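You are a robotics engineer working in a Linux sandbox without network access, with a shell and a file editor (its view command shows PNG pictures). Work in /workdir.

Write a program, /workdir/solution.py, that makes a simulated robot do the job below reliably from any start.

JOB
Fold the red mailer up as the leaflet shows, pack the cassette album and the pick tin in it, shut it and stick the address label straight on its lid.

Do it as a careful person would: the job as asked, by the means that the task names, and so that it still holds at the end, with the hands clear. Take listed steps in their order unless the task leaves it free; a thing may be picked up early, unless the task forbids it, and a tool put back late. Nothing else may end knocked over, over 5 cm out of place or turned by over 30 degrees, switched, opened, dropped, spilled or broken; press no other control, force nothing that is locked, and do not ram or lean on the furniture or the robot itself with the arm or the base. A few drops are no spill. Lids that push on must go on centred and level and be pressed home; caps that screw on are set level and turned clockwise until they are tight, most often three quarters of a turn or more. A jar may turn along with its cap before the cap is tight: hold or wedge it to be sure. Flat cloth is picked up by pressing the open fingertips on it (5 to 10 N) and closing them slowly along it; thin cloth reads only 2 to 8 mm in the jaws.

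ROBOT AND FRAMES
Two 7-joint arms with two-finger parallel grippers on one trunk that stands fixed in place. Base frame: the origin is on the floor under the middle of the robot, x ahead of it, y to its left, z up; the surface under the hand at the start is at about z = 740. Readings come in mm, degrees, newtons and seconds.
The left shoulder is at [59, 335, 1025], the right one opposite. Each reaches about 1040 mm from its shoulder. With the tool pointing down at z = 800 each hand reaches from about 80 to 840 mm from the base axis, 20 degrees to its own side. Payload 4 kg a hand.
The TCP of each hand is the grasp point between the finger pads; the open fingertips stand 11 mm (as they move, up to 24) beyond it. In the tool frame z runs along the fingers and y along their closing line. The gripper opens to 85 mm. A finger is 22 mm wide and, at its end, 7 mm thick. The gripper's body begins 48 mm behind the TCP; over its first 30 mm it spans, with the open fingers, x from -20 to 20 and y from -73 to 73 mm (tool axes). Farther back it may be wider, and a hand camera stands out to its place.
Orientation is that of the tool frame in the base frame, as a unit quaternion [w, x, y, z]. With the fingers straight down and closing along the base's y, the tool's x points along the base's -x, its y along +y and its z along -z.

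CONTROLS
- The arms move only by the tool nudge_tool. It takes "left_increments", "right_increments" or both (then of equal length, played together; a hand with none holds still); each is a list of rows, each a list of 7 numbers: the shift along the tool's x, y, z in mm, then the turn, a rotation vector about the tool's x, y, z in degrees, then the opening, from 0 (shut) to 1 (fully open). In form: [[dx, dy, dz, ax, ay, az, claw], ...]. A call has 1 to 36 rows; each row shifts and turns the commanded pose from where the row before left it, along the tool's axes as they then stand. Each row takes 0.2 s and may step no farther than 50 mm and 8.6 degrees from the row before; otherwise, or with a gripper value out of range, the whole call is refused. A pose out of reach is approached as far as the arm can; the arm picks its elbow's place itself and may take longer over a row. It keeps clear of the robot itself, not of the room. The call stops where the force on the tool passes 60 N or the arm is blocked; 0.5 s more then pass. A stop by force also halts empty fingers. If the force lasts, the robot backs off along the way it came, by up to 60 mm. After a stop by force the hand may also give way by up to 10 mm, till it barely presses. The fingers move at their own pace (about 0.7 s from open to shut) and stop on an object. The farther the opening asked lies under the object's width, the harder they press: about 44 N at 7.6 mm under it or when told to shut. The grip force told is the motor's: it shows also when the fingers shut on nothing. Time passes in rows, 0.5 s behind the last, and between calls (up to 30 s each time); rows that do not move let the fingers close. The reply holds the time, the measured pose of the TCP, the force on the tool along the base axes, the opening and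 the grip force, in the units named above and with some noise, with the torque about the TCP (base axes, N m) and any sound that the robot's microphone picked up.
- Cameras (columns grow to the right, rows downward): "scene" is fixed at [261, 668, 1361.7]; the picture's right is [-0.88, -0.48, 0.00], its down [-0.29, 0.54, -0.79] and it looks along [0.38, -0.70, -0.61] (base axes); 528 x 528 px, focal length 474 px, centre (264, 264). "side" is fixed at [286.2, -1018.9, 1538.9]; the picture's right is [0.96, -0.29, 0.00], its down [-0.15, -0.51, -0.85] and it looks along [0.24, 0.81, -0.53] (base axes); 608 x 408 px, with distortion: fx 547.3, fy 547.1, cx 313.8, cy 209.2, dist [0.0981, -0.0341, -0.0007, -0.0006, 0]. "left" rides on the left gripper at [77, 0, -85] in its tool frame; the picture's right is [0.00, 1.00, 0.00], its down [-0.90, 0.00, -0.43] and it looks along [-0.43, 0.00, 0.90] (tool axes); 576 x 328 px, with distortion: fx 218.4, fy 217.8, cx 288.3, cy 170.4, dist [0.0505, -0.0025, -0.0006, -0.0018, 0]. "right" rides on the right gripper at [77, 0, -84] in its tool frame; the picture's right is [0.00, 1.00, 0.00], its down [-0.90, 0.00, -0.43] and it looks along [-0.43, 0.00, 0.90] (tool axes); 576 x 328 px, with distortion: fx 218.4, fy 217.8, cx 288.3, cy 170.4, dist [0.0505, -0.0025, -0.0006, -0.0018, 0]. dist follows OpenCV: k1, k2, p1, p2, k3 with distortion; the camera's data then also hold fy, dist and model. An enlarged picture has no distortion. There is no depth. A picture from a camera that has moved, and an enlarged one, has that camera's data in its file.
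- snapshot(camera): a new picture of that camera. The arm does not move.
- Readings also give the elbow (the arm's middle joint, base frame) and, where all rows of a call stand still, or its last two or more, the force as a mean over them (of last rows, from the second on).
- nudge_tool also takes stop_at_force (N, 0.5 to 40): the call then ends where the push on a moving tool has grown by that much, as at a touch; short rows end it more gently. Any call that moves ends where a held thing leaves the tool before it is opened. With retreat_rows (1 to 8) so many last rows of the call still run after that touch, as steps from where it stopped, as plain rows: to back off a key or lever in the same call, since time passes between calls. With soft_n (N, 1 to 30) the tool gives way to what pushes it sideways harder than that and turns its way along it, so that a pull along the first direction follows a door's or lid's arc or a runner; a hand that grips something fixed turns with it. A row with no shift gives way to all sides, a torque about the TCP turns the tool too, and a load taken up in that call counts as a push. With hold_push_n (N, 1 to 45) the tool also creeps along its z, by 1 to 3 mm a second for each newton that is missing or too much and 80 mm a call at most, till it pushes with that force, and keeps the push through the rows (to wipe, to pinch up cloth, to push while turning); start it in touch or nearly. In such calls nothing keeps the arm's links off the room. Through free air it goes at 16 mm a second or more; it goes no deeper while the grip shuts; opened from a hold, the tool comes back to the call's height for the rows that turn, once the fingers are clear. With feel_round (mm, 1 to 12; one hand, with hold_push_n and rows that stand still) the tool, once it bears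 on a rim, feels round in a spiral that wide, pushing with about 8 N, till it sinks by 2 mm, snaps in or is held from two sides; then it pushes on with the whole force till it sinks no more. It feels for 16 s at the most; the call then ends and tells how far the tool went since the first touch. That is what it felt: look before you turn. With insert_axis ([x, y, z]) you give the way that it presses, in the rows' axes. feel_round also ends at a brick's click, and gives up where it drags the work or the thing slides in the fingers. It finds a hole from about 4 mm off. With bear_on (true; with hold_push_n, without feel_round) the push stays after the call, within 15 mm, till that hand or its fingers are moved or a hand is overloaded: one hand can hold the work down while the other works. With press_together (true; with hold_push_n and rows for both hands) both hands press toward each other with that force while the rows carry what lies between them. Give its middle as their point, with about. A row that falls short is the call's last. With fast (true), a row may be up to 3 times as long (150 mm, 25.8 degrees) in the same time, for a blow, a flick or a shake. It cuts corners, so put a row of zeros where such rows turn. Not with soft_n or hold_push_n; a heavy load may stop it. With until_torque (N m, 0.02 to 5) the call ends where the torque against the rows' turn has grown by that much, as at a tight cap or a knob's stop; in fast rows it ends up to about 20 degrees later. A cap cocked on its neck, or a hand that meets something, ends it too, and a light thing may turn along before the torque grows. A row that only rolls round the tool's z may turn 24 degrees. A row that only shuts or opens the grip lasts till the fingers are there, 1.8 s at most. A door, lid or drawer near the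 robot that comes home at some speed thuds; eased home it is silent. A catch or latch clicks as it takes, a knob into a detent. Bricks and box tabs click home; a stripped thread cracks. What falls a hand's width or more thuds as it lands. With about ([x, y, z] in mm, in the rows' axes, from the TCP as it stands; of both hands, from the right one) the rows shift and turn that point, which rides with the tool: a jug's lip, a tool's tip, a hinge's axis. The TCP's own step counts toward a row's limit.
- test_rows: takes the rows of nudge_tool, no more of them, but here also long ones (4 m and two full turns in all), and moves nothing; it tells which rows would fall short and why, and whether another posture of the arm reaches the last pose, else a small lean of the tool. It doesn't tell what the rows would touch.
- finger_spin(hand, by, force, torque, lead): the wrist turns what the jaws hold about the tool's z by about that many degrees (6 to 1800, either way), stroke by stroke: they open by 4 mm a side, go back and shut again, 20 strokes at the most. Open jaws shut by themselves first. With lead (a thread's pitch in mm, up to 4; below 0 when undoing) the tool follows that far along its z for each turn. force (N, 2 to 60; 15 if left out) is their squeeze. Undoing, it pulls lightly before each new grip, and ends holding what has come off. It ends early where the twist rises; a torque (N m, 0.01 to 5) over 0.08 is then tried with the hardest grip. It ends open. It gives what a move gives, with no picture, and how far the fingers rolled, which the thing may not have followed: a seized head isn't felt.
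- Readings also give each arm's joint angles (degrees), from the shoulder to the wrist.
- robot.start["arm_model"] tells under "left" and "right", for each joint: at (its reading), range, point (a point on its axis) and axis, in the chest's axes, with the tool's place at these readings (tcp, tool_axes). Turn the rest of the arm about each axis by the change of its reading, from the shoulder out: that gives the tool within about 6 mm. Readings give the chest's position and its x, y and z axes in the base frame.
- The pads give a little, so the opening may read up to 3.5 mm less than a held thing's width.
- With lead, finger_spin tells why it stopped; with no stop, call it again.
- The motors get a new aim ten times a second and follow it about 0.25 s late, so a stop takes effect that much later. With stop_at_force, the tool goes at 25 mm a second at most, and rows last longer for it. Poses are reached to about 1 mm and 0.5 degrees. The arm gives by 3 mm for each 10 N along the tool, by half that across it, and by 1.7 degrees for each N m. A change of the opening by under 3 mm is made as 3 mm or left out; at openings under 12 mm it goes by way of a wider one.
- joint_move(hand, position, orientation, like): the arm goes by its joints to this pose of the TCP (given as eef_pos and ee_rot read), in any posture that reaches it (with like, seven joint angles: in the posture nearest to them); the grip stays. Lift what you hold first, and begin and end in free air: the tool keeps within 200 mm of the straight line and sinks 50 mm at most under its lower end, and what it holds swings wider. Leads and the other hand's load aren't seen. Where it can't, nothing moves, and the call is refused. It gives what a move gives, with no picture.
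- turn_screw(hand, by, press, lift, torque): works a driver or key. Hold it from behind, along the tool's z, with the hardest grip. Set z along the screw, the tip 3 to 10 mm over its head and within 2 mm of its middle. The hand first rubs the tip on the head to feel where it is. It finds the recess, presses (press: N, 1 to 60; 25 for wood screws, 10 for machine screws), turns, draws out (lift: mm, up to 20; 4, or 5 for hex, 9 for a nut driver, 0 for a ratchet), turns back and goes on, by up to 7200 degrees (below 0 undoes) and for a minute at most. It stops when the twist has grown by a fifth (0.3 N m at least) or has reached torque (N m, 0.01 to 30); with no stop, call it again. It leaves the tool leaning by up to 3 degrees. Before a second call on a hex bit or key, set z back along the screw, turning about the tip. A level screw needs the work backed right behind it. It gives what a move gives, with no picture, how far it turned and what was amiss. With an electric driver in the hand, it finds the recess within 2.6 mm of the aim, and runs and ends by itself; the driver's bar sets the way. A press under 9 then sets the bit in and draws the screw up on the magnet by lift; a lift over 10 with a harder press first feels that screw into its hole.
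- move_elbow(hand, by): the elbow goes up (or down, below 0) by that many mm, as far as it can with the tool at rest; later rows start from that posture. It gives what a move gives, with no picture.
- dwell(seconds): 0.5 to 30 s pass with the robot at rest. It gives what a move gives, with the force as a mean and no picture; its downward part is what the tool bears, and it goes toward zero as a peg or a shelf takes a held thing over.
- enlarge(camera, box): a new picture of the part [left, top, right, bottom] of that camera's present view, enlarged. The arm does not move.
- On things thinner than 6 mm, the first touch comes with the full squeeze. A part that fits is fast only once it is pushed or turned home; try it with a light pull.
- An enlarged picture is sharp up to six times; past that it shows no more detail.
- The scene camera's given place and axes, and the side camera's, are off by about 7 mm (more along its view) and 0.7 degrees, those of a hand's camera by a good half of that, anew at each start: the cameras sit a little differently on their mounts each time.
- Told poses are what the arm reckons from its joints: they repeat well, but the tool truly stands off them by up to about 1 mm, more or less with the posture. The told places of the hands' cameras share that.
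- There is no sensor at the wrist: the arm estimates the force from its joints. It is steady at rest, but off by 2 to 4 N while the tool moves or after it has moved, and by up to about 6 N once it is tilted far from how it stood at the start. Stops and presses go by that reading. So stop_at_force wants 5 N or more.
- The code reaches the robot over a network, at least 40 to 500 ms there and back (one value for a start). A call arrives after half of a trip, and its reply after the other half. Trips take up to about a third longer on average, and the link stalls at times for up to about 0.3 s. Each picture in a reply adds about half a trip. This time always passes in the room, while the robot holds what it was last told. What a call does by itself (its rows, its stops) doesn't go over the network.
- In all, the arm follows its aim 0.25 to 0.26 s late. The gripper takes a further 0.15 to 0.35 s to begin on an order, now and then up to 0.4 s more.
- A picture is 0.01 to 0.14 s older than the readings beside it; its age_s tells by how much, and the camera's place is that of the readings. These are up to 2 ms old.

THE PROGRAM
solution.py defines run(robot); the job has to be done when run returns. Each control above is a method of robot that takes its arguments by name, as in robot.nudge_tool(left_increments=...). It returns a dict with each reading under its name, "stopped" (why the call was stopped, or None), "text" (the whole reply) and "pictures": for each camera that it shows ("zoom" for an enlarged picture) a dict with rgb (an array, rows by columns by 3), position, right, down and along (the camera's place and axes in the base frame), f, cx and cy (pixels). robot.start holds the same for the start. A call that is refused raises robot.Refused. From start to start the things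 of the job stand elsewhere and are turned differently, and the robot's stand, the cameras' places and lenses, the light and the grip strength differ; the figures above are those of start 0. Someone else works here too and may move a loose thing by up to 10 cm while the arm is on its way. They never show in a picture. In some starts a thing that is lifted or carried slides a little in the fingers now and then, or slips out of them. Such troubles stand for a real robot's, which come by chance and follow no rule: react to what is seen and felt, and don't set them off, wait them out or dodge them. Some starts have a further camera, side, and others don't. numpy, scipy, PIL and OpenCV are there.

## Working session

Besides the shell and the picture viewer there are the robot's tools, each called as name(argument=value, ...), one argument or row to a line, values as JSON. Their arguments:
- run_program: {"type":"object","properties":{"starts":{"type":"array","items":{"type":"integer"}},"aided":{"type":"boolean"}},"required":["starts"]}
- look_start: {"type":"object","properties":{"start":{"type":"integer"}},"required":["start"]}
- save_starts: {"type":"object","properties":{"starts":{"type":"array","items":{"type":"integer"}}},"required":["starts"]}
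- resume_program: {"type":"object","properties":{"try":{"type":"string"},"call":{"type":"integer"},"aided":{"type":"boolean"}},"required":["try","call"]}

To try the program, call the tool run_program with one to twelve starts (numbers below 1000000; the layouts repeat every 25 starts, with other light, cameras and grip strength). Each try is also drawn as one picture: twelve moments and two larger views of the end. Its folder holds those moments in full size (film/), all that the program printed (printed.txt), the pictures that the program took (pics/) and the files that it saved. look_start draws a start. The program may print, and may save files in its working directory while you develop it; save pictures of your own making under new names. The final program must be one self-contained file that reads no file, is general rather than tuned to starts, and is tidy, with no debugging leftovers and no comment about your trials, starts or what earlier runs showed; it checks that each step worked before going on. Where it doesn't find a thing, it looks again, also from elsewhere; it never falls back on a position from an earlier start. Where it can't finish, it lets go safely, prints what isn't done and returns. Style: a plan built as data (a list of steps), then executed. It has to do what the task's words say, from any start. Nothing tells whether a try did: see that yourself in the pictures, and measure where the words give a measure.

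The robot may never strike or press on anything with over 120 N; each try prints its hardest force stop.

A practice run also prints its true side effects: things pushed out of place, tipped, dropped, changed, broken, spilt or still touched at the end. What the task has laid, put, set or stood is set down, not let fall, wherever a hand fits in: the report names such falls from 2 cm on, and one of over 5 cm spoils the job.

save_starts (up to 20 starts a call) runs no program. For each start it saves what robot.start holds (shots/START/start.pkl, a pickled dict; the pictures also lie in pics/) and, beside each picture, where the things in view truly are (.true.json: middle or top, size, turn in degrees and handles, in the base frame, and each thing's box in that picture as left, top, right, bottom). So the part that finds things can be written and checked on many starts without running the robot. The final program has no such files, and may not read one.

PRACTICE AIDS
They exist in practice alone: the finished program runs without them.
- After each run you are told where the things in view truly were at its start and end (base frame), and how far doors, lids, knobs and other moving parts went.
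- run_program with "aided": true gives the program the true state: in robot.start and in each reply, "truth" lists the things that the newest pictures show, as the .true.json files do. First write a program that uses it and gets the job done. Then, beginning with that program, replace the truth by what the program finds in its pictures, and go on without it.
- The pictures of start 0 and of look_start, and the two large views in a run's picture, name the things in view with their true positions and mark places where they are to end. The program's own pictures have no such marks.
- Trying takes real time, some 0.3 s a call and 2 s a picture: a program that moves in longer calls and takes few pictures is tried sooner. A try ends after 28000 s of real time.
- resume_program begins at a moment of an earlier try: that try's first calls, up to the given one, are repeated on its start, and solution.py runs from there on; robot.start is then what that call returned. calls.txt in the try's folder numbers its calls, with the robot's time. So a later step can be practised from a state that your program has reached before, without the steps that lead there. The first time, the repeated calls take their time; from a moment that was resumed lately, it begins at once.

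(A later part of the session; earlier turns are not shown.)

```bash
cd /workdir && cat src/d_fold.py
```

```text
from c_job import *


# ---------------------------------------------------------------------------------------------
# Folding.  Paths are given in the mailer's frame.  A crease springs back by about two fifths,
# so it is bent well past where it is to stay and held there for a while.
# ---------------------------------------------------------------------------------------------

OVERHANG = 11.0
ROCK = 24.0


def on_panel(name, u, v, angles):
    """A point of the blank's underside, and the way to push there to fold it on."""
    frame = fold(angles)[name]
    return frame((u, v, 0)), frame.axes[:, 2]


def pushing(axes, name, u, v, angles):
    return touching(axes, *on_panel(name, u, v, angles))


def on_floor(axes, u, v):
    return touching(axes, vec(u, v, 3), -Z)


def work_spot(job):
    """A place at the table's edge where the blank and the hands have room."""
    swept = [sweep(path).reshape(-1, 4) for path in (fork_path(-OVERHANG) + bending_path(40, 115), clamp_path(),
                                                     *map(ears_path, SIDE),
                                                     *(sum(side_path(hand, -OVERHANG), []) for hand in SIDE))]
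    blank = mailer_points({'x': 0, 'y': 0, 'yaw': 0}) - TABLE * Z
    balls = np.vstack(swept + [np.column_stack([blank, np.full(len(blank), 2)])])
    room = Room(job.obstacles())
    spots = [vec(job.edge_at(y) + OVERHANG, y, 0) for y in range(-130, 131, 10)]
    return max(spots, key=lambda spot: min(30, room.clearance(balls + [*spot[:2], TABLE, 0])) - abs(spot[1]) / 15)


def drag_route(job, goal):
    """Places (x, y, yaw) by which the flat blank gets to a goal without pushing anything."""
    start = vec(*(job.mailer[key] for key in PLACE))
    room = Room(job.obstacles())
    blank = mailer_points({'x': 0, 'y': 0, 'yaw': 0})[::2] - TABLE * Z

    def route(share):
        via = start + (goal - start) * share
        return [a + (b - a) * t for a, b in ((start, via), (via, goal)) for t in np.linspace(0.125, 1, 8)]

    def crowding(spots):
        return sum(max(0, 20 - room.tree.query(on_table(*spot)(blank))[0].min()) ** 2 for spot in spots)

    return min((route(vec(a, b, c)) for a in (0.5, 1, 0.2) for b in (0.5, 0, 1) for c in (0.5, 0, 1)), key=crowding)


def is_at_edge(job, slack=1.0):
    return abs(job.edge_u() + OVERHANG) < 4 * slack and abs(job.mailer['yaw']) < 2 * slack


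def drag_blank(job):
    """Slides the blank, under a finger on each side wall, till its front wall hangs over the table's edge."""
    goal = work_spot(job)
    job.measure(SIDE)
    for _ in range(5):
        if is_at_edge(job) and abs(job.mailer['y'] - goal[1]) < 8:
            return
        fingers = {hand: on_floor(lean(hand, 8), np.clip(job.edge_u(s * 113) + 30, 20, 42), s * 113) for hand, s in SIDE.items()}
        job.approach({hand: [pose.backed(110).opened(85), pose] for hand, pose in fingers.items()})
        job.move({hand: [pose.backed(60), pose.moved(0, 0, 12), pose.moved(0, 0, 12)] for hand, pose in fingers.items()}, mm=15)
        job.move({hand: [pose.moved(0, 0, -8)] for hand, pose in fingers.items()}, mm=4)
        lag = np.clip(goal - [job.mailer[key] for key in PLACE], (-2, -2, -0.7), (2, 2, 0.7))
        route = [on_table(*spot) for spot in drag_route(job, goal + lag)]
        job.move({hand: [frame * pose.moved(0, 0, -8) for frame in route] for hand, pose in fingers.items()}, Frame(), mm=5, deg=1.5)
        job.mailer.update(zip(PLACE, goal + lag))
        job.move({hand: [pose.moved(0, 0, 12)] for hand, pose in fingers.items()}, mm=5)
        job.move({hand: [pose.backed(100)] for hand, pose in fingers.items()})
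        job.measure(SIDE)
    if not is_at_edge(job, 1.5):
        raise Failed("the blank does not come to the table's edge")


def approach_at_edge(job, paths, slack=2.5):
    job.approach(paths)
    if not is_at_edge(job, slack):
        raise Failed("the blank has been moved from the table's edge")


def start_over(job):
    let_go(job)
    job.measure(SIDE, {'front': 25, 'back': 25}, slack=10)
    drag_blank(job)


def raise_front_wall(job):
    """One hand pins the floor; the other hooks under the front wall and bends it far over."""
    axes = lean('right', 0, 25)
    pin = on_floor(lean('left', 35), 15, 20)

    def wall(angle):
        if angle < 65:
            return Pose(on_panel('front', -104, -18, {'front': angle})[0] + axes @ vec(11, 0, 18), axes)
        return pushing(axes, 'front', -89, -18, {'front': angle})

    under = [Pose(vec(-125, -18, z), axes) for z in (90, -22)]
    bend = [wall(angle) for angle in range(0, 161, 10)]
    approach_at_edge(job, {'left': [pin.backed(80), pin], 'right': under + bend})
    job.go('left', [pin.moved(0, 0, 12)])
    job.go('left', [pin.moved(0, 0, -14)], mm=4)
    job.go('right', under[1:])
    job.go('right', bend, mm=8)
    job.rig.wait(25)
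    job.go('right', [wall(angle) for angle in range(130, 49, -20)] + [Pose(vec(-110, -40, 90), axes)])
    job.go('left', [pin.moved(0, 2, 12)], mm=6)
    job.go('left', [pin.backed(100)])
    job.mailer.update({'front': 87, 'left front ear': -16, 'right front ear': -16, 'x': job.mailer['x'] + 4})
    job.measure(SIDE, {'front': 15, 'left front ear': 8, 'right front ear': 8})
    if job.mailer['front'] < 70:
        raise Failed('the front wall does not stay up')


def rocked(edge_u, angle):
    """The mailer tipped over the table's edge."""
    return hinge(vec(edge_u + 4, 0, 0), -Y, angle)


def fork(back, gap, out=0.0):
    """The left hand's fingers either side of the lid's left wing."""
    angles = {'back': back, 'lid': -8 * min(1, back / 45), 'left wing': np.interp(back, [0, 45, 140], [24, 15, -8])}
    return fold(angles)['left wing'] * Pose(vec(165, 92 + out, 1.5), aim(-Y, X), gap)


def fork_path(edge_u, back=0.0):
    """The fingers take the wing of the tipped blank, and keep it up while the floor comes down."""
    way_in = [fork(back, 56, 60).moved(0, 0, 40), fork(back, 56, 60), fork(back, 56)]
    return ([rocked(edge_u, ROCK) * pose for pose in way_in]
            + [rocked(edge_u, ROCK * (1 - t)) * fork(back + (40 - back) * t, 6) for t in np.linspace(0, 1, 9)])


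def pinning(job, rock, u, forward):
    """The right hand's fingers, pointing forward by an angle, on the floor of the tipped blank."""
    axes = lean('right', 0, forward)
    return Pose(rocked(job.edge_u(), rock)((u, 0, 3)) - 11 * axes[:, 0], axes)


def bending_path(start, far):
    return [fork(back, 6) for back in np.linspace(start, far, 14)]


def clamp_path():
    """The left hand comes astride the back wall's left end, shuts on it and bears down.

    It holds the wall a little short of upright, so that the inner wall can pass the lid's wing.
    """
    pose = Pose(vec(54, 72, 13), lean('left', 62, 0, 90))
    path = ([pose.moved(*shift).opened(60) for shift in ((28, 95, 55), (10, 53, 20), (6, 0, 6))]
            + [pose.moved(gap / 7 - 3, 0, 3).opened(gap) for gap in (45, 35, 25, 15, 8, 0, 0, 0)] + [pose.moved(-4, 0, -8)])
    return [fold({'back': -6})['back'] * pose for pose in path]


def bend_back_wall(job, start, far, seconds):
    """The left hand, which has the wing, leads the lid over and back, and lets go."""
    rest = 0.46 * far
    job.go('left', bending_path(start, far) + [fork(far, 1)] * 4, mm=15, deg=5)
    job.rig.wait(seconds)
    job.go('left', bending_path(far, rest + 5) + [fork(rest + 5, gap) for gap in (15, 30, 45)] + [fork(rest + 5, 45, 80)], mm=15)
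    job.mailer.update({'back': rest, 'left wing': 6})
    job.measure(['left'], {'front': 4, 'back': 10, 'lid': 5, 'left wing': 6}, slack=9)


def lift_lid(job):
    """The right hand tips the lid off the table and then pins the floor; the left hand keeps the lid up.

    The left hand shuts low, so that it presses the blank on the table's edge and does not lift it off.
    """
    tipping = [pinning(job, rock, -45, rock + 3) for rock in np.linspace(0, ROCK, 6)]
    lowering = [pinning(job, rock, 17, 30) for rock in np.linspace(ROCK, 0, 9)]
    lead = fork_path(job.edge_u(), job.mailer['back'])
    approach_at_edge(job, {'left': lead + bending_path(40, 115), 'right': [tipping[0].moved(0, 0, 80)] + tipping + lowering})
    job.go('right', [tipping[0].moved(0, 0, 5)], mm=20)
    job.go('right', tipping, mm=2, deg=3)
    job.go('left', lead[1:3], mm=15)
    job.go('left', [lead[2].opened(gap).moved(0, 0, -12) for gap in (56, 45, 30, 15, 8, 2, 2, 2)])
    job.go('left', [lead[2].opened(2)], mm=4)
    if job.rig.gap('left') < 2.4:
        raise Failed("the lid's wing is not in the fingers")
    job.go('right', [tipping[-1].backed(15), lowering[0].moved(0, 0, 12), lowering[0].moved(0, 0, 1)], mm=10)
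    job.move({'left': lead[3:], 'right': lowering + [lowering[-1].moved(0, 0, -12)]}, mm=4, deg=4)
    bend_back_wall(job, 40, 105, 1)
    job.go('right', [job.rig.told['right'].moved(0, 0, 22)], Frame(), mm=5)


def raise_back_wall(job):
    """The right hand pins the floor nearer to its front, so that the lid can be led far over."""
    start = job.mailer['back'] + 4
    pin, way_in = pinning(job, 0, 4, 30), [fork(start, 45, 70), fork(start, 45)]
    approach_at_edge(job, {'right': [pin.moved(0, 0, 70), pin], 'left': way_in + bending_path(start, 118)}, slack=4)
    job.go('right', [pin.moved(0, 0, 8)], mm=20)
    job.go('right', [pin.moved(0, 0, -12)], mm=4)
    job.go('left', way_in[1:] + [fork(start, gap) for gap in (30, 15, 6)], mm=15)
    bend_back_wall(job, start, 118, 25)
    if job.mailer['back'] < 47:
        raise Failed('the back wall does not stay up')


def clamp_back_wall(job):
    """The left hand takes over from the right one, and holds the back wall upright too."""
    path = clamp_path()
    job.reach('left', path)
    job.go('left', path[1:3], mm=15)
    job.go('left', path[3:], mm=4)
    if not 2 < job.rig.gap('left') < 6:
        raise Failed('the back wall is not in the fingers')
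    pin = job.rig.told['right']
    job.go('right', [pin.moved(0, 0, 16)], Frame(), mm=5)
    job.go('right', [pin.moved(-10, 0, 80), pin.moved(-50, -40, 130)], Frame())
    job.mailer.update({'back': 85, 'lid': 0})
    job.measure(['right'], {'front': 4, 'back': 3, 'lid': 4})


def ear(hand, end, wall, angle):
    axes, u = (lean(hand, 50, 10), 70) if end == 'back' else (lean(hand, 44), -70)
    return pushing(axes, f'{hand} {end} ear', u, SIDE[hand] * 117, {end: wall, f'{hand} {end} ear': angle})


def way_to_ear(hand, end):
    tips = {'front': [(-110, 135, 80), (-110, 120, 30)], 'back': [(-25, 136, 52), (92, 136, 52)]}[end]
    return [Pose(vec(u, SIDE[hand] * v, z), lean(hand, 46)) for u, v, z in tips]


def ears_path(hand):
    return sum((way_to_ear(hand, end) + [ear(hand, end, 87, angle) for angle in (-30, 30, 90)] for end in ('front', 'back')), [])


def fold_ears(job, hand):
    """Bends both ears of one side far in, one after the other."""
    job.reach(hand, ears_path(hand))
    for end in ('front', 'back'):
        wall = np.clip(job.mailer[end] - 3 * (end == 'front'), 75, 90)
        job.go(hand, way_to_ear(hand, end))
        job.go(hand, [ear(hand, end, wall, angle) for angle in np.linspace(job.mailer[f'{hand} {end} ear'] - 25, 162, 17)], mm=10)
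        job.rig.wait(10)
        job.go(hand, [ear(hand, end, wall, angle) for angle in range(130, 49, -20)])
        job.mailer[f'{hand} {end} ear'] = 92
    job.go(hand, [job.rig.told[hand].backed(90)], Frame())
    job.measure([hand], {'front': 4, f'{hand} front ear': 12, f'{hand} back ear': 12})


def square_front_wall(job):
    """Pushes the front wall quite upright, so that its ear lies low."""
    axes = lean('right', 0, 25)
    path = [Pose(vec(-100, -40, 90), axes)] + [pushing(axes, 'front', -89, -30, {'front': a}) for a in (55, 70, 80, 90, 94)]
    job.reach('right', path)
    job.go('right', path[1:2])
    job.go('right', path[2:], mm=5)
    job.go('right', path[1::-1])
    job.mailer['front'] = 90


def rolling(hand, outer, rolled, out, gap=None, u=-10.0, turn=0.0, at=34.0):
    """The inner finger on the inner wall, which is rolled over so far; without a gap, the other backs the outer wall."""
    s = SIDE[hand]
    axes = rot(Z, s * turn) @ lean(hand, out)
    inward = -s * axes[:, 1]
    angles = {f'{hand} outer': outer, f'{hand} ridge': 0.52 * rolled, f'{hand} inner': 0.48 * rolled}
    if outer + rolled < 90 - out:
        finger = on_panel(f'{hand} inner', u, s * 196, angles)[0] + 20 * axes[:, 2] - 13 * inward
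    else:
        point, normal = on_panel(f'{hand} inner', u, s * (146 + at), angles)
        outline = np.array([[0, 0, 0], [0, -s * 7, 0], [0, -s * 13, -6.5]]) @ axes.T
        finger = point - normal * max(outline @ normal)
    if gap is None:
        point, normal = on_panel(f'{hand} outer', u, s * 120, angles)
        gap = (finger - point) @ normal / (inward @ normal)
    return Pose(finger - inward * gap / 2, axes, gap)


def astride(hand, gap, z, outer=90.0):
    """Fingers either side of a side wall, the outer one at its outer face."""
    return Pose(vec(-10, SIDE[hand] * (outer - max(gap, 9.5) / 2), z), lean(hand), gap)


def side_path(hand, edge_u):
    """The way under the side panel's tip, its lifting, and the rolling of the inner wall."""
    lift = []
    for angle in range(0, 66, 5):
        early = 1 - np.clip((angle - 15) / 40, 0, 1)
        lift.append(rolling(hand, angle, 0.92 * angle, 38, 40, -10 + (edge_u - 6) * early, 15 * early, 30))
    way_in = [lift[0].moved(-10, SIDE[hand] * 45, 110), lift[0].moved(-10, SIDE[hand] * 45, -5), lift[0].moved(0, 0, -5)]
    roll = [rolling(hand, *stage) for stage in ((72, 70, 38, 44), (80, 80, 38, 44), (87, 90, 38, 44), (88, 105, 32),
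                                                (88, 120, 24), (88, 135, 16), (89, 150, 9))]
    return way_in, lift, roll


def fold_side(job, hand):
    """Lifts the outer wall, rolls the inner wall over the ears and presses its tabs home."""
    way_in, lift, roll = side_path(hand, job.edge_u(SIDE[hand] * 190))
    down = [astride(hand, 30, 20), astride(hand, 33, 12), astride(hand, 33, 6)]
    job.reach(hand, way_in + lift + roll + down)
    job.go(hand, way_in[1:])
    job.go(hand, lift, mm=8)
    job.go(hand, roll, mm=5, deg=3)
    job.go(hand, down, mm=3, deg=3)
    job.rig.heard = ''
    job.go(hand, [astride(hand, gap, 6) for gap in (28, 24, 20, 16, 12, 7, 3, 0, 0, 0)])
    job.go(hand, [astride(hand, 14, 6), astride(hand, 20, 6), astride(hand, 24, 6, 93), astride(hand, 24, 70, 93)])
    for u in (-10, 5, -20):
        ridge = Pose(vec(u, SIDE[hand] * 82, 54), lean(hand))
        job.go(hand, [ridge.moved(0, 0, 16)] * 3)
        job.go(hand, [ridge.moved(0, 0, -14)], mm=3)
        job.go(hand, [ridge.moved(0, 0, 4)], mm=6)
        if job.rig.heard.count('click') >= 2:
            break
    job.go(hand, [ridge.moved(0, 0, 50)])
    job.mailer.update({f'{hand} {panel}': 90 for panel in ('front ear', 'back ear', 'outer', 'ridge', 'inner')})
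    job.measure([hand], {'front': 3, 'back': 3, 'lid': 4, f'{hand} outer': 10})
    if 'click' not in job.rig.heard and job.mailer[f'{hand} outer'] < 84:
        raise Failed(f'the {hand} wall does not stay up')


def hold_wall(job, hand):
    """Pinches a finished side wall and bears down on it."""
    above = Pose(vec(-10, SIDE[hand] * 85.2, 85), lean(hand), 30)
    wall = above.moved(0, 0, -60)
    job.reach(hand, [above, wall])
    job.go(hand, [wall], mm=15)
    job.go(hand, [wall.opened(gap) for gap in (20, 14, 8, 0, 0, 0)] + [wall.opened(0).moved(0, 0, -4)])
    if not 6 < job.rig.gap(hand) < 13:
        raise Failed(f'the {hand} wall is not in the fingers')


def change_hands(job):
    """The right hand takes over the holding from the left one."""
    hold_wall(job, 'right')
    clamp = job.rig.told['left'].moved(0, 0, 5)
    job.go('left', [clamp.opened(gap) for gap in (0, 10, 20, 30, 30)], Frame())
    loose = Pose(vec(54, 72, 21), lean('left', 62, 0, 90), 30)
    job.go('left', [loose, loose.backed(80), loose.backed(100).moved(0, 0, 40)], mm=15)
    job.measure(['left'], {'front': 4, 'back': 8, 'lid': 4})


def lean_lid_back(job):
    """Bends the lid back, out of the way of the left wall and of a hand over the box."""
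    def pushed(angle):
        frame = fold({'back': 85, 'lid': angle})['lid']
        return touching(lean('left', 25, 25), frame((175, 35, 3)), -frame.axes[:, 2])

    start = max(20, job.mailer['lid'] + 20)
    path = [pushed(start).moved(-20, 50, 30)] + [pushed(angle) for angle in np.linspace(start, -73, 10)]
    job.reach('left', path)
    job.go('left', path[1:], mm=10)
    job.rig.wait(4)
    job.go('left', [pushed(-40), pushed(-20), pushed(0), pushed(0).moved(-40, 60, 60)])
    job.mailer.update({'back': 84, 'lid': -38})
    job.measure(['left'], {'back': 4, 'lid': 10})
    if job.mailer['lid'] > -27:
        raise Failed('the lid does not stay back')
```

```bash
cd /workdir && cat src/c_job.py src/z_plan.py
```

```text
from b_see import *


# ---------------------------------------------------------------------------------------------
# What is known, and how it is kept up to date
# ---------------------------------------------------------------------------------------------

def block(frame, depth, width, height):
    """Points that fill a block standing on a frame."""
    spans = ((-depth / 2, depth / 2), (-width / 2, width / 2), (0, height))
    return frame(np.stack(np.meshgrid(*[np.linspace(a, b, int((b - a) / 9) + 2) for a, b in spans]), -1).reshape(-1, 3))


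def mailer_points(state):
    loops = np.split(MAILER.faces(state)[0], MAILER.starts[1:-1])
    return np.vstack([loop.mean(0) + (loop - loop.mean(0)) * k for loop in loops for k in (1, 0.65, 0.3)])


Thing = namedtuple('Thing', 'hand shapes doubts')
THINGS = {
    'cassette': Thing('left', (CASSETTE_STANDING, CASSETTE_LYING), {}),
    'tin': Thing('left', (TIN,), {}),
    'label': Thing('right', (LABEL_ON_FEEDER,), {'z': 3}),
}
BULK = {CASSETTE_STANDING: (0, 17, 109, 69), CASSETTE_LYING: (0, 69, 109, 17), TIN: (0, 53, 83, 20),
        LABEL_ON_FEEDER: (42, 144, 120, 76)}
REACH = {'left': (-150, 550), 'right': (-550, 150)}
OVERVIEWS = ((15, 5, 0), (35, 10, 90), (10, 20, -45))
MAILER_VIEWS = ((30, 25, 0), (45, 0, 45), (15, 35, 0), (40, 15, -30))


class Job:
    """The robot, its cameras and what is known of the things."""

    def __init__(self, robot):
        self.rig = Rig(robot)
        self.cameras = {name: Camera(name in SIDE) for name in robot.start['pictures']}
        self.mailer = {}
        self.things = {}
        self.edge = None
        self.label_heading = None
        self.label_aim = None

    @property
    def box(self):
        return place(self.mailer)

    def edge_at(self, y):
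        return float(np.polyval(self.edge, y))

    def edge_u(self, v=0.0):
        """Where the table ends under the mailer."""
        return self.edge_at(self.mailer['y'] + v) - self.mailer['x'] + v * np.radians(self.mailer['yaw'])

    def obstacles(self, but=()):
        return [block(place(state) * Frame(BULK[shape][0] * X), *BULK[shape][1:])
                for name, (shape, state) in self.things.items() if name not in but]

    def room(self, hand, but=()):
        mailer = [mailer_points(self.mailer)] if self.mailer else []
        return Room(self.obstacles(but) + mailer, self.rig.balls(OTHER[hand]))

    # Moving

    def move(self, paths, frame=None, **options):
        """Moves the hands along paths that are given in a frame, the mailer's if none is named."""
        frame = frame or self.box
        stopped = self.rig.move({hand: [frame * pose for pose in path] for hand, path in paths.items()}, **options)
        if stopped:
            raise Failed(stopped)
        for hand in paths:
            if not self.rig.is_at(hand, self.rig.told[hand], 35, 15) and not self.rig.settle(hand):
                raise Failed(f'the {hand} hand does not follow')

    def go(self, hand, path, frame=None, **options):
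        self.move({hand: path}, frame, **options)

    def feel(self, hand, path, **options):
        """Moves along a path, in the base frame, as far as a touch.  Returns whether there was one."""
        return bool(self.rig.move({hand: path}, stop_at_force=9, **options))

    def carry(self, hand, path, **options):
        """Carries a thing along a path in the base frame.  Returns whether it got to the end."""
        return not self.rig.move({hand: path}, carrying=True, **options)

    def grip(self, hand, gap):
        self.go(hand, [self.rig.told[hand].jaws(gap)], Frame())

    def pinch(self, hand, what, thinnest, thickest):
        """Shuts the fingers on card.  They halt at a firm touch, so card that stood askew takes another go."""
        for _ in range(3):
            self.grip(hand, 0)
            if self.rig.gap(hand) < thickest:
                break
            self.grip(hand, self.rig.gap(hand) + 8)
        if not thinnest < self.rig.gap(hand) < thickest:
            raise Failed(f'the {what} is not in the fingers')

    def reach(self, hand, path, frame=None, exactly=True):
        """Brings a free hand to the start of a path, clear of the things, in a posture that suits the path."""
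        rig, room = self.rig, self.room(hand)
        path = [(frame or self.box) * pose for pose in path]
        ease = rig.ease(hand, room.route(rig.told[hand], path[0]) + path)[0]
        if ease < 15:
            home = rig.home(hand, path[0].axes)
            postures = rig.arms[hand].postures(home)
            eases = rig.ease(hand, room.route(home, path[0]) + path, postures) if len(postures) else np.zeros(0)
            order = np.argsort(np.abs(postures - rig.joints(hand)).max(1) / 40 - eases)
            better = postures[order][eases[order] > ease + 3]
            if len(better):
                rig.move({hand: room.route(rig.told[hand], rig.home(hand, rig.told[hand].axes))[1:]})
                rig.swing(hand, home, better[:12:2])
        for way in (room.route(rig.told[hand], path[0])[1:], []):
            stopped = rig.move({hand: way + path[:1]})
            if stopped:
                raise Failed(stopped)
            if rig.settle(hand):
                break
        if exactly and not rig.is_at(hand, path[0], 6, 4):
            raise Failed(f'a place is out of reach of the {hand} hand')

    def approach(self, paths):
        """Brings hands to the starts of paths at the mailer while it lies loose, and follows it if it is moved."""
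        for looks_left in (2, 1, 0):
            for hand, path in paths.items():
                self.reach(hand, path)
            if not looks_left or self.is_still_there(MAILER, self.mailer, [self.see(hand) for hand in paths]):
                return
            self.measure(SIDE)

    def easiest(self, hand, paths):
        """Of some paths in the base frame, the key of the first one that an arm follows with ease."""
        def ease(key):
            postures = self.rig.arms[hand].postures(paths[key][0])
            return min(9, max(self.rig.ease(hand, paths[key], postures))) if len(postures) else -99

        return max(paths, key=ease)

    def park(self, hand):
        self.reach(hand, [self.rig.home(hand, gap=85)], Frame(), exactly=False)

    # Looking

    def see(self, camera):
        picture = self.rig.robot.snapshot(camera=camera)['pictures'][camera]
        return View(self.cameras[camera], picture, np.vstack([self.rig.balls(hand) for hand in SIDE]))

    def look(self, hand, point, distance, axes):
        """A picture of a point, from as near to that distance as there is room for."""
        room = self.room(hand)
        poses = [watching(point, axes, distance + more) for more in (0, 30, 60, 100)]
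        self.reach(hand, [max(poses, key=lambda pose: min(30, room.clearance(hand_balls(pose))))], Frame(), exactly=False)
        return self.see(hand)

    def measure(self, hands, doubts=None, slack=5.0):
        """Finds the mailer anew, and the angles of the creases that are in doubt."""
        doubts = {'x': slack, 'y': slack, 'yaw': slack / 2, **(doubts or {})}
        spots = [(hand, angles) for angles in MAILER_VIEWS for hand in hands]
        for pair in zip(spots[::2], spots[1::2]):
            views = [self.look(hand, self.box((30, 0, 30)), 330, lean(hand, *angles)) for hand, angles in pair]
            fit = track(MAILER, self.mailer, views, doubts)
            if not fit.good:
                rough = search(MAILER, self.mailer, views, range(-60, 61, 15), doubts)
                fit = max(fit, track(MAILER, rough.state, views, doubts), key=lambda f: f.match)
            if fit.good:
                self.mailer = fit.state
                return fit
        raise Failed('the mailer is not seen as it should be')

    def is_still_there(self, shape, state, views):
        """A last check before a thing is touched."""
        fit = track(shape, state, views, {'x': 2, 'y': 2, 'yaw': 1})
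        moved = [abs(fit.state[key] - state[key]) for key in PLACE]
        return fit.match > 0.5 and fit.count > 20 and np.all(np.less(moved, (6, 6, 3)))

    def find(self, name, views=()):
        """Looks closely at a thing; where it is not, searches the table for it."""
        hand, shapes, doubts = THINGS[name]
        for spot in ((700, 280), (620, 100), (780, 350), (600, 420), None):
            if views:
                fits = {shape: search(shape, dict.fromkeys(doubts, 0), views, range(-75, 90, 30), doubts, REACH[hand])
                        for shape in shapes}
                shape = max(fits, key=lambda shape: fits[shape].merit)
                self.things[name] = shape, fits[shape].state
            shape, state = self.things[name]
            state = {**state, 'yaw': wrap(state['yaw'], 180)}
            middle = shape.faces(state)[0].mean(0)
            facing = rot(Z, np.clip(state['yaw'], -30, 30))
            views = [self.look(hand, middle, 260, facing @ lean(hand, *angles)) for angles in ((-5, 25, 0), (25, 20, 0))]
            fit = track(shape, state, views, {'x': 10, 'y': 10, 'yaw': 8, **doubts})
            if fit.good:
                self.things[name] = shape, {**fit.state, 'yaw': wrap(fit.state['yaw'], 180)}
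                return self.things[name]
            if spot:
                views.append(self.look(hand, vec(spot[0], SIDE[hand] * spot[1], TABLE), 420, lean(hand, 10, 15)))
        del self.things[name]
        raise Failed(f'the {name} is not to be found')


def set_down(job, hand):
    """If a hand still carries something thick, lowers it till it touches."""
    pose = job.rig.told[hand]
    if job.rig.gap(hand) > max(14, pose.gap + 4):
        job.feel(hand, [pose.moved(0, 0, TABLE - pose.tip[2])], mm=5)


def let_go(job):
    """Opens both hands and draws them back."""
    rig = job.rig
    for hand in SIDE:
        set_down(job, hand)
        pose = rig.told[hand].jaws(min(85, rig.gap(hand) + 12))
        rig.move({hand: [pose] * 3})
        job.feel(hand, [pose.backed(90), pose.backed(90).moved(0, 0, 60)], mm=10)


def survey(job):
    """Finds the blank and, by its known outline, how the cameras really sit; then the other things."""
    job.mailer, job.things = {}, {}
    job.rig.move({hand: [job.rig.home(hand, gap=85)] for hand in SIDE})
    for camera in job.cameras.values():
        camera.fix = np.zeros(6)
    views = [job.see(name) for name in job.cameras]
    state = search(MAILER, dict.fromkeys(PANELS, 0.0), views, range(-60, 61, 15), {}).state
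    for hand in SIDE:
        views += [job.look(hand, place(state)((60, 0, 0)), 410, lean(hand, *angles)) for angles in OVERVIEWS]
        job.park(hand)
    doubts = {'x': 20, 'y': 20, 'yaw': 5}
    job.mailer = refine(MAILER, state, views, doubts, calibrate=True, reaches=(12, 8, 6, 4, 3, 3, 2, 2)).state
    near = [view for view in views if view.camera in (job.cameras['left'], job.cameras['right'])]
    if not all(refine(MAILER, job.mailer, [view], {'x': 0.1}, reaches=(3,)).good for view in near[2:]):
        raise Failed('the blank is not seen alike in all pictures')
    job.edge = table_edge(near)
    for name in THINGS:
        job.find(name, views)
from g_label import *


# ---------------------------------------------------------------------------------------------
# The plan
# ---------------------------------------------------------------------------------------------

# A step that fails is tried again, after its remedy if it has one.
Step = namedtuple('Step', 'name action arguments tries remedy', defaults=[(), 1, None])

PLAN = [
    Step('find the things', survey, tries=3),
    Step("bring the blank to the table's edge", drag_blank, tries=2, remedy=let_go),
    Step('raise the front wall', raise_front_wall, tries=3, remedy=start_over),
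    Step('lift the lid off the table', lift_lid, tries=3, remedy=start_over),
    Step('raise the back wall', raise_back_wall, tries=3, remedy=start_over),
    Step('hold the back wall', clamp_back_wall),
    Step('fold the right ears in', fold_ears, ('right',)),
    Step('square the front wall', square_front_wall),
    Step('fold and lock the right wall', fold_side, ('right',), tries=2),
    Step('hold the right wall', change_hands),
    Step('lean the lid back', lean_lid_back, tries=2),
    Step('fold the left ears in', fold_ears, ('left',)),
    Step('fold and lock the left wall', fold_side, ('left',), tries=2),
    Step('move the box in from the edge', move_inward),
    Step('lay the cassette flat', lay_cassette),
    Step('pack the cassette', pack, ('cassette',)),
    Step('pack the tin', pack, ('tin',)),
    Step('hold the lid upright', hold_lid, tries=3, remedy=let_go),
    Step("fold the lid's right wing in", fold_right_wing, tries=2),
    Step("fold the lid's left wing in", fold_left_wing, tries=2),
    Step('let go of the right wing', release_right_wing, tries=3, remedy=pinch_right_wing_again),
    Step('tuck the flap in', tuck_flap, tries=3, remedy=refold_right_wing),
    Step('press the lid shut', press_lid, tries=2, remedy=return_to_lid),
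    Step('peel the label off', peel_label, tries=4),
    Step('make room for the hand with the label', make_room_for_label),
    Step('line the label up over the lid', aim_label, tries=2),
    Step('stick the label on the lid', stick_label),
    Step('smooth the label down', smooth_label),
    Step('take the hands away', withdraw),
]


def carry_out(job, step):
    for tries_left in reversed(range(step.tries)):
        try:
            return step.action(job, *step.arguments)
        except Failed:
            if not tries_left:
                raise
        if step.remedy:
            step.remedy(job)


def run(robot):
    job = Job(robot)
    for index, step in enumerate(PLAN):
        try:
            carry_out(job, step)
        except (Failed, robot.Refused) as reason:
            let_go(job)
            print(f'Stopped: {reason}.  Not done:', '; '.join(step.name for step in PLAN[index:]))
            return
```

```bash
cd /workdir && cat src/e_pack.py src/f_shut.py
```

```text
from d_fold import *


# ---------------------------------------------------------------------------------------------
# Packing.  A thing's frame has y along its length.  To reach far, the hand may tilt (the wrist
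# comes toward the robot) and roll (the wrist goes along the thing).
# ---------------------------------------------------------------------------------------------

Item = namedtuple('Item', 'lying packed width v floor')
ITEMS = {'cassette': Item(CASSETTE_LYING, CASSETTE_PACKED, 69, 0, 3), 'tin': Item(TIN, TIN, 53, -10, 20)}


def across(roll):
    return lean('left', roll, 0, 90)


def tilted_cassette(angle, roll, gap, lift=0.0):
    """Fingers on the faces of the standing cassette, which leans on its near edge by an angle."""
    return Frame(vec(-8.5, 0, lift), rot(Y, -angle)) * Pose(vec(8.5, 0, 47), across(roll), gap)


def laying_path(roll):
    """Leans the cassette far over, then lowers its top on the lower finger and draws that out."""
    def lower_finger(x, z, angle):
        return Frame((x, 0, z + abs(roll) / 10), rot(Y, -angle)) * Pose(11 * X, across(roll), 22)

    return ([tilted_cassette(62, roll, gap, lift) for gap, lift in ((8, 8), (8, 0), (22, 0))]
            + [lower_finger(*spot) for spot in ((-63.5, 24, 62), (-70.5, 10, 45), (-88.5, 10, 45), (-108, 100, 45))])


def over_item(width, tilt=0.0, roll=0.0):
    """Fingers at the sides of a flat thing, with their tips just clear of what it lies on."""
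    return Frame(vec(-width / 2, 0, 0), rot(Y, -tilt)) * Pose(vec(width / 2, 0, 4 + abs(roll) / 8), across(roll), width)


def packing_spot(job):
    """A place well on the table where the opened box is out of the hands' way."""
    grips = [place(state) * (tilted_cassette(15, 0, 75) if shape is CASSETTE_STANDING else over_item(85))
             for name, (shape, state) in job.things.items() if name in ITEMS]
    hands = np.vstack([sweep([pose.moved(0, 0, 100), pose]).reshape(-1, 4) for pose in grips])
    things = Room(job.obstacles())

    def merit(state):
        points = mailer_points(state)
        return min(35, things.tree.query(points)[0].min(), Room([points]).clearance(hands)) - abs(state['y'] + 10) / 12

    return max(({**job.mailer, 'x': job.edge_at(y) + 76, 'y': y, 'yaw': 0} for y in range(-140, 101, 10)), key=merit)


def move_inward(job):
    """The right hand, which has the wall, slides the box away from the table's edge."""
    spot, held = packing_spot(job), job.rig.told['right']
    wall = Pose(job.box.local(held.tip), job.box.axes.T @ held.axes)
    job.go('right', [wall.moved(0, 0, 7)], mm=3)
    job.mailer.update({key: spot[key] for key in PLACE})
    job.go('right', [wall.moved(0, 0, 7), wall], mm=8, deg=2)
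    held_in = job.box
    job.measure(['left'], {'back': 3, 'lid': 4})
    if job.edge_u() > -58:
        raise Failed("the box still hangs over the table's edge")
    job.go('right', [wall.opened(gap).moved(0, 0, 4) for gap in (0, 10, 20, 30, 30)] + [wall.opened(30).moved(0, 0, 84)], held_in)
    job.park('right')


def laying_spot(job, roll):
    """Free table near the cassette where it can be laid down and taken again from above."""
    state = job.things['cassette'][1]
    room = Room(job.obstacles(['cassette']) + [mailer_points(job.mailer)])
    lying = Frame(-43 * X)
    points = block(lying, 69, 109, 69)
    balls = np.vstack([sweep(laying_path(roll)).reshape(-1, 4), hand_balls(lying * over_item(69).jaws(85)),
                       np.column_stack([points, np.zeros(len(points))])])

    def merit(spot):
        frame = on_table(*spot)
        return (min(30, room.clearance(np.column_stack([frame(balls[:, :3]), balls[:, 3]])))
                - np.hypot(spot[0] - state['x'], spot[1] - state['y']) / 25 - abs(spot[2]) / 10)

    near = int(job.edge_at(250)) + 130
    return on_table(*max(((x, y, yaw) for x in range(760, near, -25) for y in range(80, 440, 25) for yaw in (-20, 0, 20)), key=merit))


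def holds(job, width):
    return abs(job.rig.gap('left') - width + 1) < 4


def back_out(job, gap):
    """Opens the left hand where it is and lifts it straight up."""
    job.grip('left', gap)
    job.go('left', [job.rig.told['left'].at_height(TABLE + 75)], Frame(), mm=12)
    job.go('left', [job.rig.told['left'].moved(-10, 0, 60)], Frame())


def lay_down(job, state):
    here = place(state)
    leans = ((0, 0), (12, 0), (12, 15), (12, -15), (24, 0), (24, 15), (24, -15), (24, 30), (24, -30))
    tilt, roll = job.easiest('left', {way: [here * tilted_cassette(*way, 75, lift) for lift in (70, 0)] for way in leans})
    there, path, grip = laying_spot(job, roll), laying_path(roll), tilted_cassette(tilt, roll, 50 + tilt)
    job.reach('left', [here * grip.moved(0, 0, 70), here * grip] + [there * pose for pose in path], Frame())
    if job.feel('left', [here * grip], mm=10):
        return back_out(job, grip.gap)
    job.go('left', [grip.opened(gap) for gap in (*range(40 + tilt, 15, -8), 8, 8, 8)], here)
    between = np.linspace(here.origin, there.origin, 12)
    lift = 8 if np.linalg.norm(between - place(job.things['tin'][1]).origin, axis=1).min() > 125 else 30
    way = [frame * tilted_cassette(tilt, roll, 8, lift) for frame in (here, there)] + [there * path[0]]
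    if not (holds(job, 17) and job.carry('left', way, mm=25, deg=5) and holds(job, 17)):
        set_down(job, 'left')
        return back_out(job, 70)
    job.feel('left', [there * path[1]], mm=3)
    job.grip('left', 22)
    job.go('left', path[3:6], there, mm=3, deg=3)
    job.go('left', path[6:], there)
    job.things['cassette'] = CASSETTE_LYING, dict(zip(PLACE, (*there(-43 * X)[:2], there.yaw)))


def lay_cassette(job):
    """The cassette stands on its edge, and is too tall for the box that way."""
    for _ in range(6):
        shape, state = job.find('cassette')
        if shape is CASSETTE_LYING:
            return state
        lay_down(job, state)
    raise Failed('the cassette does not lie down')


def is_packed(job, item):
    """Looks into the box from above."""
    views = [job.look('left', job.box((0, v, 20)), 270, job.box.axes @ across(12 + v / 2)) for v in (-10, 20)]
    expected = {**job.mailer, **dict(zip('xy', job.box(item.v * Y))), 'z': item.floor}
    fit = track(item.packed, expected, views, {'x': 8, 'y': 15, 'yaw': 8, 'z': 5})
    return fit.match > 0.5 and fit.count > 30 and fit.state['z'] < item.floor + 8


def watch_box(job):
    """The right hand looks on from afar.  Returns whether the box had to be found anew."""
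    def view():
        return job.look('right', job.box((20, 0, 30)), 470, lean('right', 42, 10))

    if job.is_still_there(MAILER, job.mailer, [view()]):
        return False
    job.measure(['right'], {'back': 2, 'lid': 5})
    view()
    return True


def carry_in(job, item, level):
    """Carries a thing low to the box, and over its wall.  Returns whether it is still in the hand."""
    for _ in range(2):
        beside = job.box * level.moved(-15, 165, 28)
        if not job.carry('left', [job.rig.told['left'].at_height(beside.tip[2]), beside], mm=25):
            return False
        if not watch_box(job):
            break
    way = [job.box * level.moved(*shift) for shift in ((-15, 165, 64), (0, 0, 64), (0, 0, 44))]
    return holds(job, item.width) and job.carry('left', way, mm=25) and holds(job, item.width)


def put_in(job, item, state):
    """Takes a flat thing across its width and sets it down inside the box."""
    here = place(state)
    leans = ((0, 0), (0, 12), (0, -12), (6, 0), (6, 20), (6, -20), (12, 0), (12, 20), (12, -20))
    tilt, roll = job.easiest('left', {way: [here * over_item(item.width, *way).moved(0, 0, z) for z in (80, 0)] for way in leans})
    grip, level = over_item(item.width, tilt, roll), over_item(item.width, 0, roll).jaws(item.width - 8).moved(0, item.v, 0)
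    job.reach('left', [here * grip.jaws(85).moved(0, 0, 55), here * grip, job.box * level.moved(0, 0, 64)], Frame())
    if not job.is_still_there(item.lying, state, [job.see('left')]) or job.feel('left', [here * grip.jaws(85)], mm=10):
        return back_out(job, 85)
    job.go('left', [grip.jaws(item.width + more) for more in (6, 0, -4, -8, -8, -8)], here)
    if holds(job, item.width) and carry_in(job, item, level):
        job.feel('left', [job.box * level.moved(0, 0, item.floor)], mm=5)
    else:
        set_down(job, 'left')
    back_out(job, item.width + 5)


def pack(job, name):
    for _ in range(6):
        job.measure(['left'], {'back': 2, 'lid': 5})
        watch_box(job)
        put_in(job, ITEMS[name], lay_cassette(job) if name == 'cassette' else job.find(name)[1])
        if is_packed(job, ITEMS[name]):
            del job.things[name]
            return
    raise Failed(f'the {name} is not in the box')
from e_pack import *


# ---------------------------------------------------------------------------------------------
# Shutting.  The lid's angle is 0 when it stands upright and 90 when it is shut.
# ---------------------------------------------------------------------------------------------

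def lid_frame(angle):
    """Origin on the lid's crease, z along the lid, x out of its top."""
    return Frame((58.5, 0, 52.5), rot(Y, -angle))


def lid_angle(job):
    return job.mailer['back'] + job.mailer['lid'] - 90


def lid_grip(angle, gap, out):
    """The left hand's fingers either side of the lid, near its upper corner."""
    return lid_frame(angle) * Pose(vec(0, 32, 113 - out / 4), lean('left', out, 0, 90), gap)


def wing_push(hand, angle):
    axes = rot(Z, SIDE[hand] * 20) @ lean(hand, 68, 0, 90)
    return pushing(axes, f'{hand} wing', 158, SIDE[hand] * 107, {'back': 90, f'{hand} wing': angle}).moved(4.5, 0, 0)


def wing_pinch(hand, v, gap, off=-1.5):
    """Fingers either side of the upright lid and a wing that is folded flat on it."""
    return lid_frame(0) * Pose(vec(off, SIDE[hand] * v, 71 + (v - 52) * 0.27), lean(hand, 75, 0, 90), gap)


def swung(pose, angle):
    """A pose that goes along with the lid."""
    return hinge(lid_frame(0).origin, -Y, angle) * pose


def flap_guide(angle, bend):
    """The right hand's fingers on the outside of the tuck flap."""
    axes = lean('right', 20, np.interp(angle, [0, 65], [0, 28]))
    flap = lid_frame(angle) * Frame(104 * Z, rot(Y, -bend))
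    push = -flap.axes[:, 0]
    corner = -11 * axes[:, 0] * np.interp(angle + bend, [60, 100], [-1, 1])
    return touching(axes, flap((1.5, 0, 28)) - corner + push * (corner @ push), push)


def lid_press(angle):
    frame = lid_frame(angle)
    return touching(lean('right', 20), frame((1.5, 5, 85)), -frame.axes[:, 0])


def hold_lid(job):
    """The left hand takes the lid and stands it upright."""
    job.measure(SIDE, {'back': 3, 'lid': 6})
    back = lid_angle(job)

    def path(out):
        return [lid_grip(back, 70, out).backed(130)] + [lid_grip(angle, 70, out) for angle in np.linspace(back, 0, 10)]

    out = job.easiest('left', {out: [job.box * pose for pose in path(out)] for out in (80, 86, 92)})
    job.approach({'left': path(out)})
    job.go('left', [lid_grip(back, 70, out)], mm=15)
    job.go('left', [lid_grip(back, gap, out) for gap in (50, 35, 22, 14)])
    job.pinch('left', 'lid', 1.5, 4.5)
    job.go('left', [pose.opened(0) for pose in path(out)[1:]], mm=6, deg=4)
    job.mailer['lid'] = 90 - job.mailer['back']
    job.measure(['right'], {'back': 3, 'lid': 4})


def pinch_wing(job, hand, then=()):
    """Bends a wing in, comes astride it and the lid, and pinches it flat."""
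    bend = [wing_push(hand, -30).moved(0, SIDE[hand] * 90, 70)] + [wing_push(hand, a) for a in np.linspace(-30, 130, 16)]
    astride = [wing_pinch(hand, v, 34, -12) for v in (110, 110, 110, 80, 54)]
    job.reach(hand, bend + astride + list(then))
    job.go(hand, bend[1:], mm=10)
    job.rig.wait(0.5)
    job.go(hand, [wing_push(hand, angle) for angle in range(130, 49, -20)] + [Pose(vec(25, SIDE[hand] * 125, 115), bend[0].axes)])
    job.go(hand, astride, mm=8)
    job.go(hand, [wing_pinch(hand, 52, gap, 5 - gap / 2) for gap in (28, 22, 16, 8)] + [wing_pinch(hand, 52, 0)] * 3, mm=5)
    job.mailer[f'{hand} wing'] = 170
    if not 4.5 < job.rig.gap(hand) < 14:
        job.go(hand, [wing_pinch(hand, v, 34, -12) for v in (54, 54, 54, 130)], mm=8)
        job.mailer[f'{hand} wing'] = 75
        raise Failed(f'the {hand} wing is not in the fingers')


def fold_right_wing(job):
    """The right hand takes the lid over with the wing."""
    pinch_wing(job, 'right')
    grip = job.rig.told['left']
    job.go('left', [grip.opened(gap) for gap in (10, 20, 30)] + [grip.opened(30).backed(130)], Frame(), mm=15)


def fold_left_wing(job):
    """From here on the left hand has the lid."""
    pinch_wing(job, 'left', [swung(wing_pinch('left', v, 0), 72) for v in (52, 100)])


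def pinch_right_wing_again(job):
    pinch_wing(job, 'right')
    job.rig.wait(10)


def release_right_wing(job):
    job.go('right', [wing_pinch('right', 52, 14, -4)] * 3)
    job.go('right', [wing_pinch('right', v, 14, -4) for v in (66, 80, 100)], mm=5)
    job.go('right', [wing_pinch('right', 170, 14, -4)])
    job.mailer['right wing'] = 100
    job.measure(['right'], {'back': 3, 'lid': 4, 'right wing': 8})
    if job.mailer['right wing'] < 87:
        raise Failed('the right wing does not stay in')


def refold_right_wing(job):
    pinch_right_wing_again(job)
    release_right_wing(job)


def tuck_flap(job):
    """Both hands swing the lid down, the right one keeping the flap bent in till it is behind the front wall."""
    told = job.rig.told['left']
    hold = Pose(job.box.local(told.tip), job.box.axes.T @ told.axes)
    bend = [flap_guide(0, angle) for angle in np.linspace(-30, 118, 16)]
    way_in = [Pose(vec(*tip), lean('right', 20)) for tip in ((20, -170, 190), (110, -120, 220))]

    def swing(angles, mm):
        job.move({'left': [swung(hold, a) for a in angles], 'right': [flap_guide(a, 118) for a in angles]}, mm=mm)

    job.reach('right', way_in + bend + [flap_guide(72, 118)])
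    job.go('right', way_in[1:] + bend[:1])
    job.go('right', bend[1:], mm=8)
    free = job.rig.force('left')
    for start, end, mm in ((0, 28, 8), (28, 44, 8), (44, 60, 8), (60, 72, 4)):
        swing(range(start + 4, end + 1, 4), mm)
        if np.linalg.norm(job.rig.force('left') - free) > 16:
            swing(range(end, -1, -4), 8)
            job.go('right', bend[::-2] + way_in[::-1])
            job.mailer['flap'] = 60
            raise Failed('the lid meets a wall')
    last = flap_guide(72, 118)
    job.go('right', [last.moved(-10, 0, 4), last.moved(-22, 0, 10), Pose(vec(-80, -30, 110), last.axes)], mm=4)
    job.go('right', [Pose(vec(-40, 0, 125), lean('right', 20)), lid_press(60)])
    job.go('right', [lid_press(73)], mm=4)
    way_out = [swung(hold.opened(12).moved(-1.5, more, 0.27 * more), 72) for more in (0, 0, 0, 50, 100)]
    job.go('left', way_out, mm=5)
    job.go('left', [swung(wing_pinch('left', 220, 12), 60)])
    job.go('right', [lid_press(angle) for angle in (80, 88)], mm=3)


def return_to_lid(job):
    job.approach({'right': [lid_press(30), lid_press(91)]})


def press_lid(job):
    """The right hand, which is over the lid, presses it home till the creases have set."""
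    job.go('right', [lid_press(88), lid_press(91)], mm=3)
    job.rig.wait(25)
    job.go('right', [lid_press(80)], mm=3)
    job.go('right', [lid_press(60), Pose(vec(0, -100, 150), lean('right', 20))], mm=15)
    job.mailer.update({'back': 86, 'lid': 94, 'flap': 85, 'left wing': 95, 'right wing': 95})
    fit = job.measure(SIDE, {'back': 3, 'lid': 16})
    if lid_angle(job) < 86 or fit.match < 0.75:
        raise Failed('the lid does not stay shut')
    job.mailer['lid'] = 180 - job.mailer['back']
```

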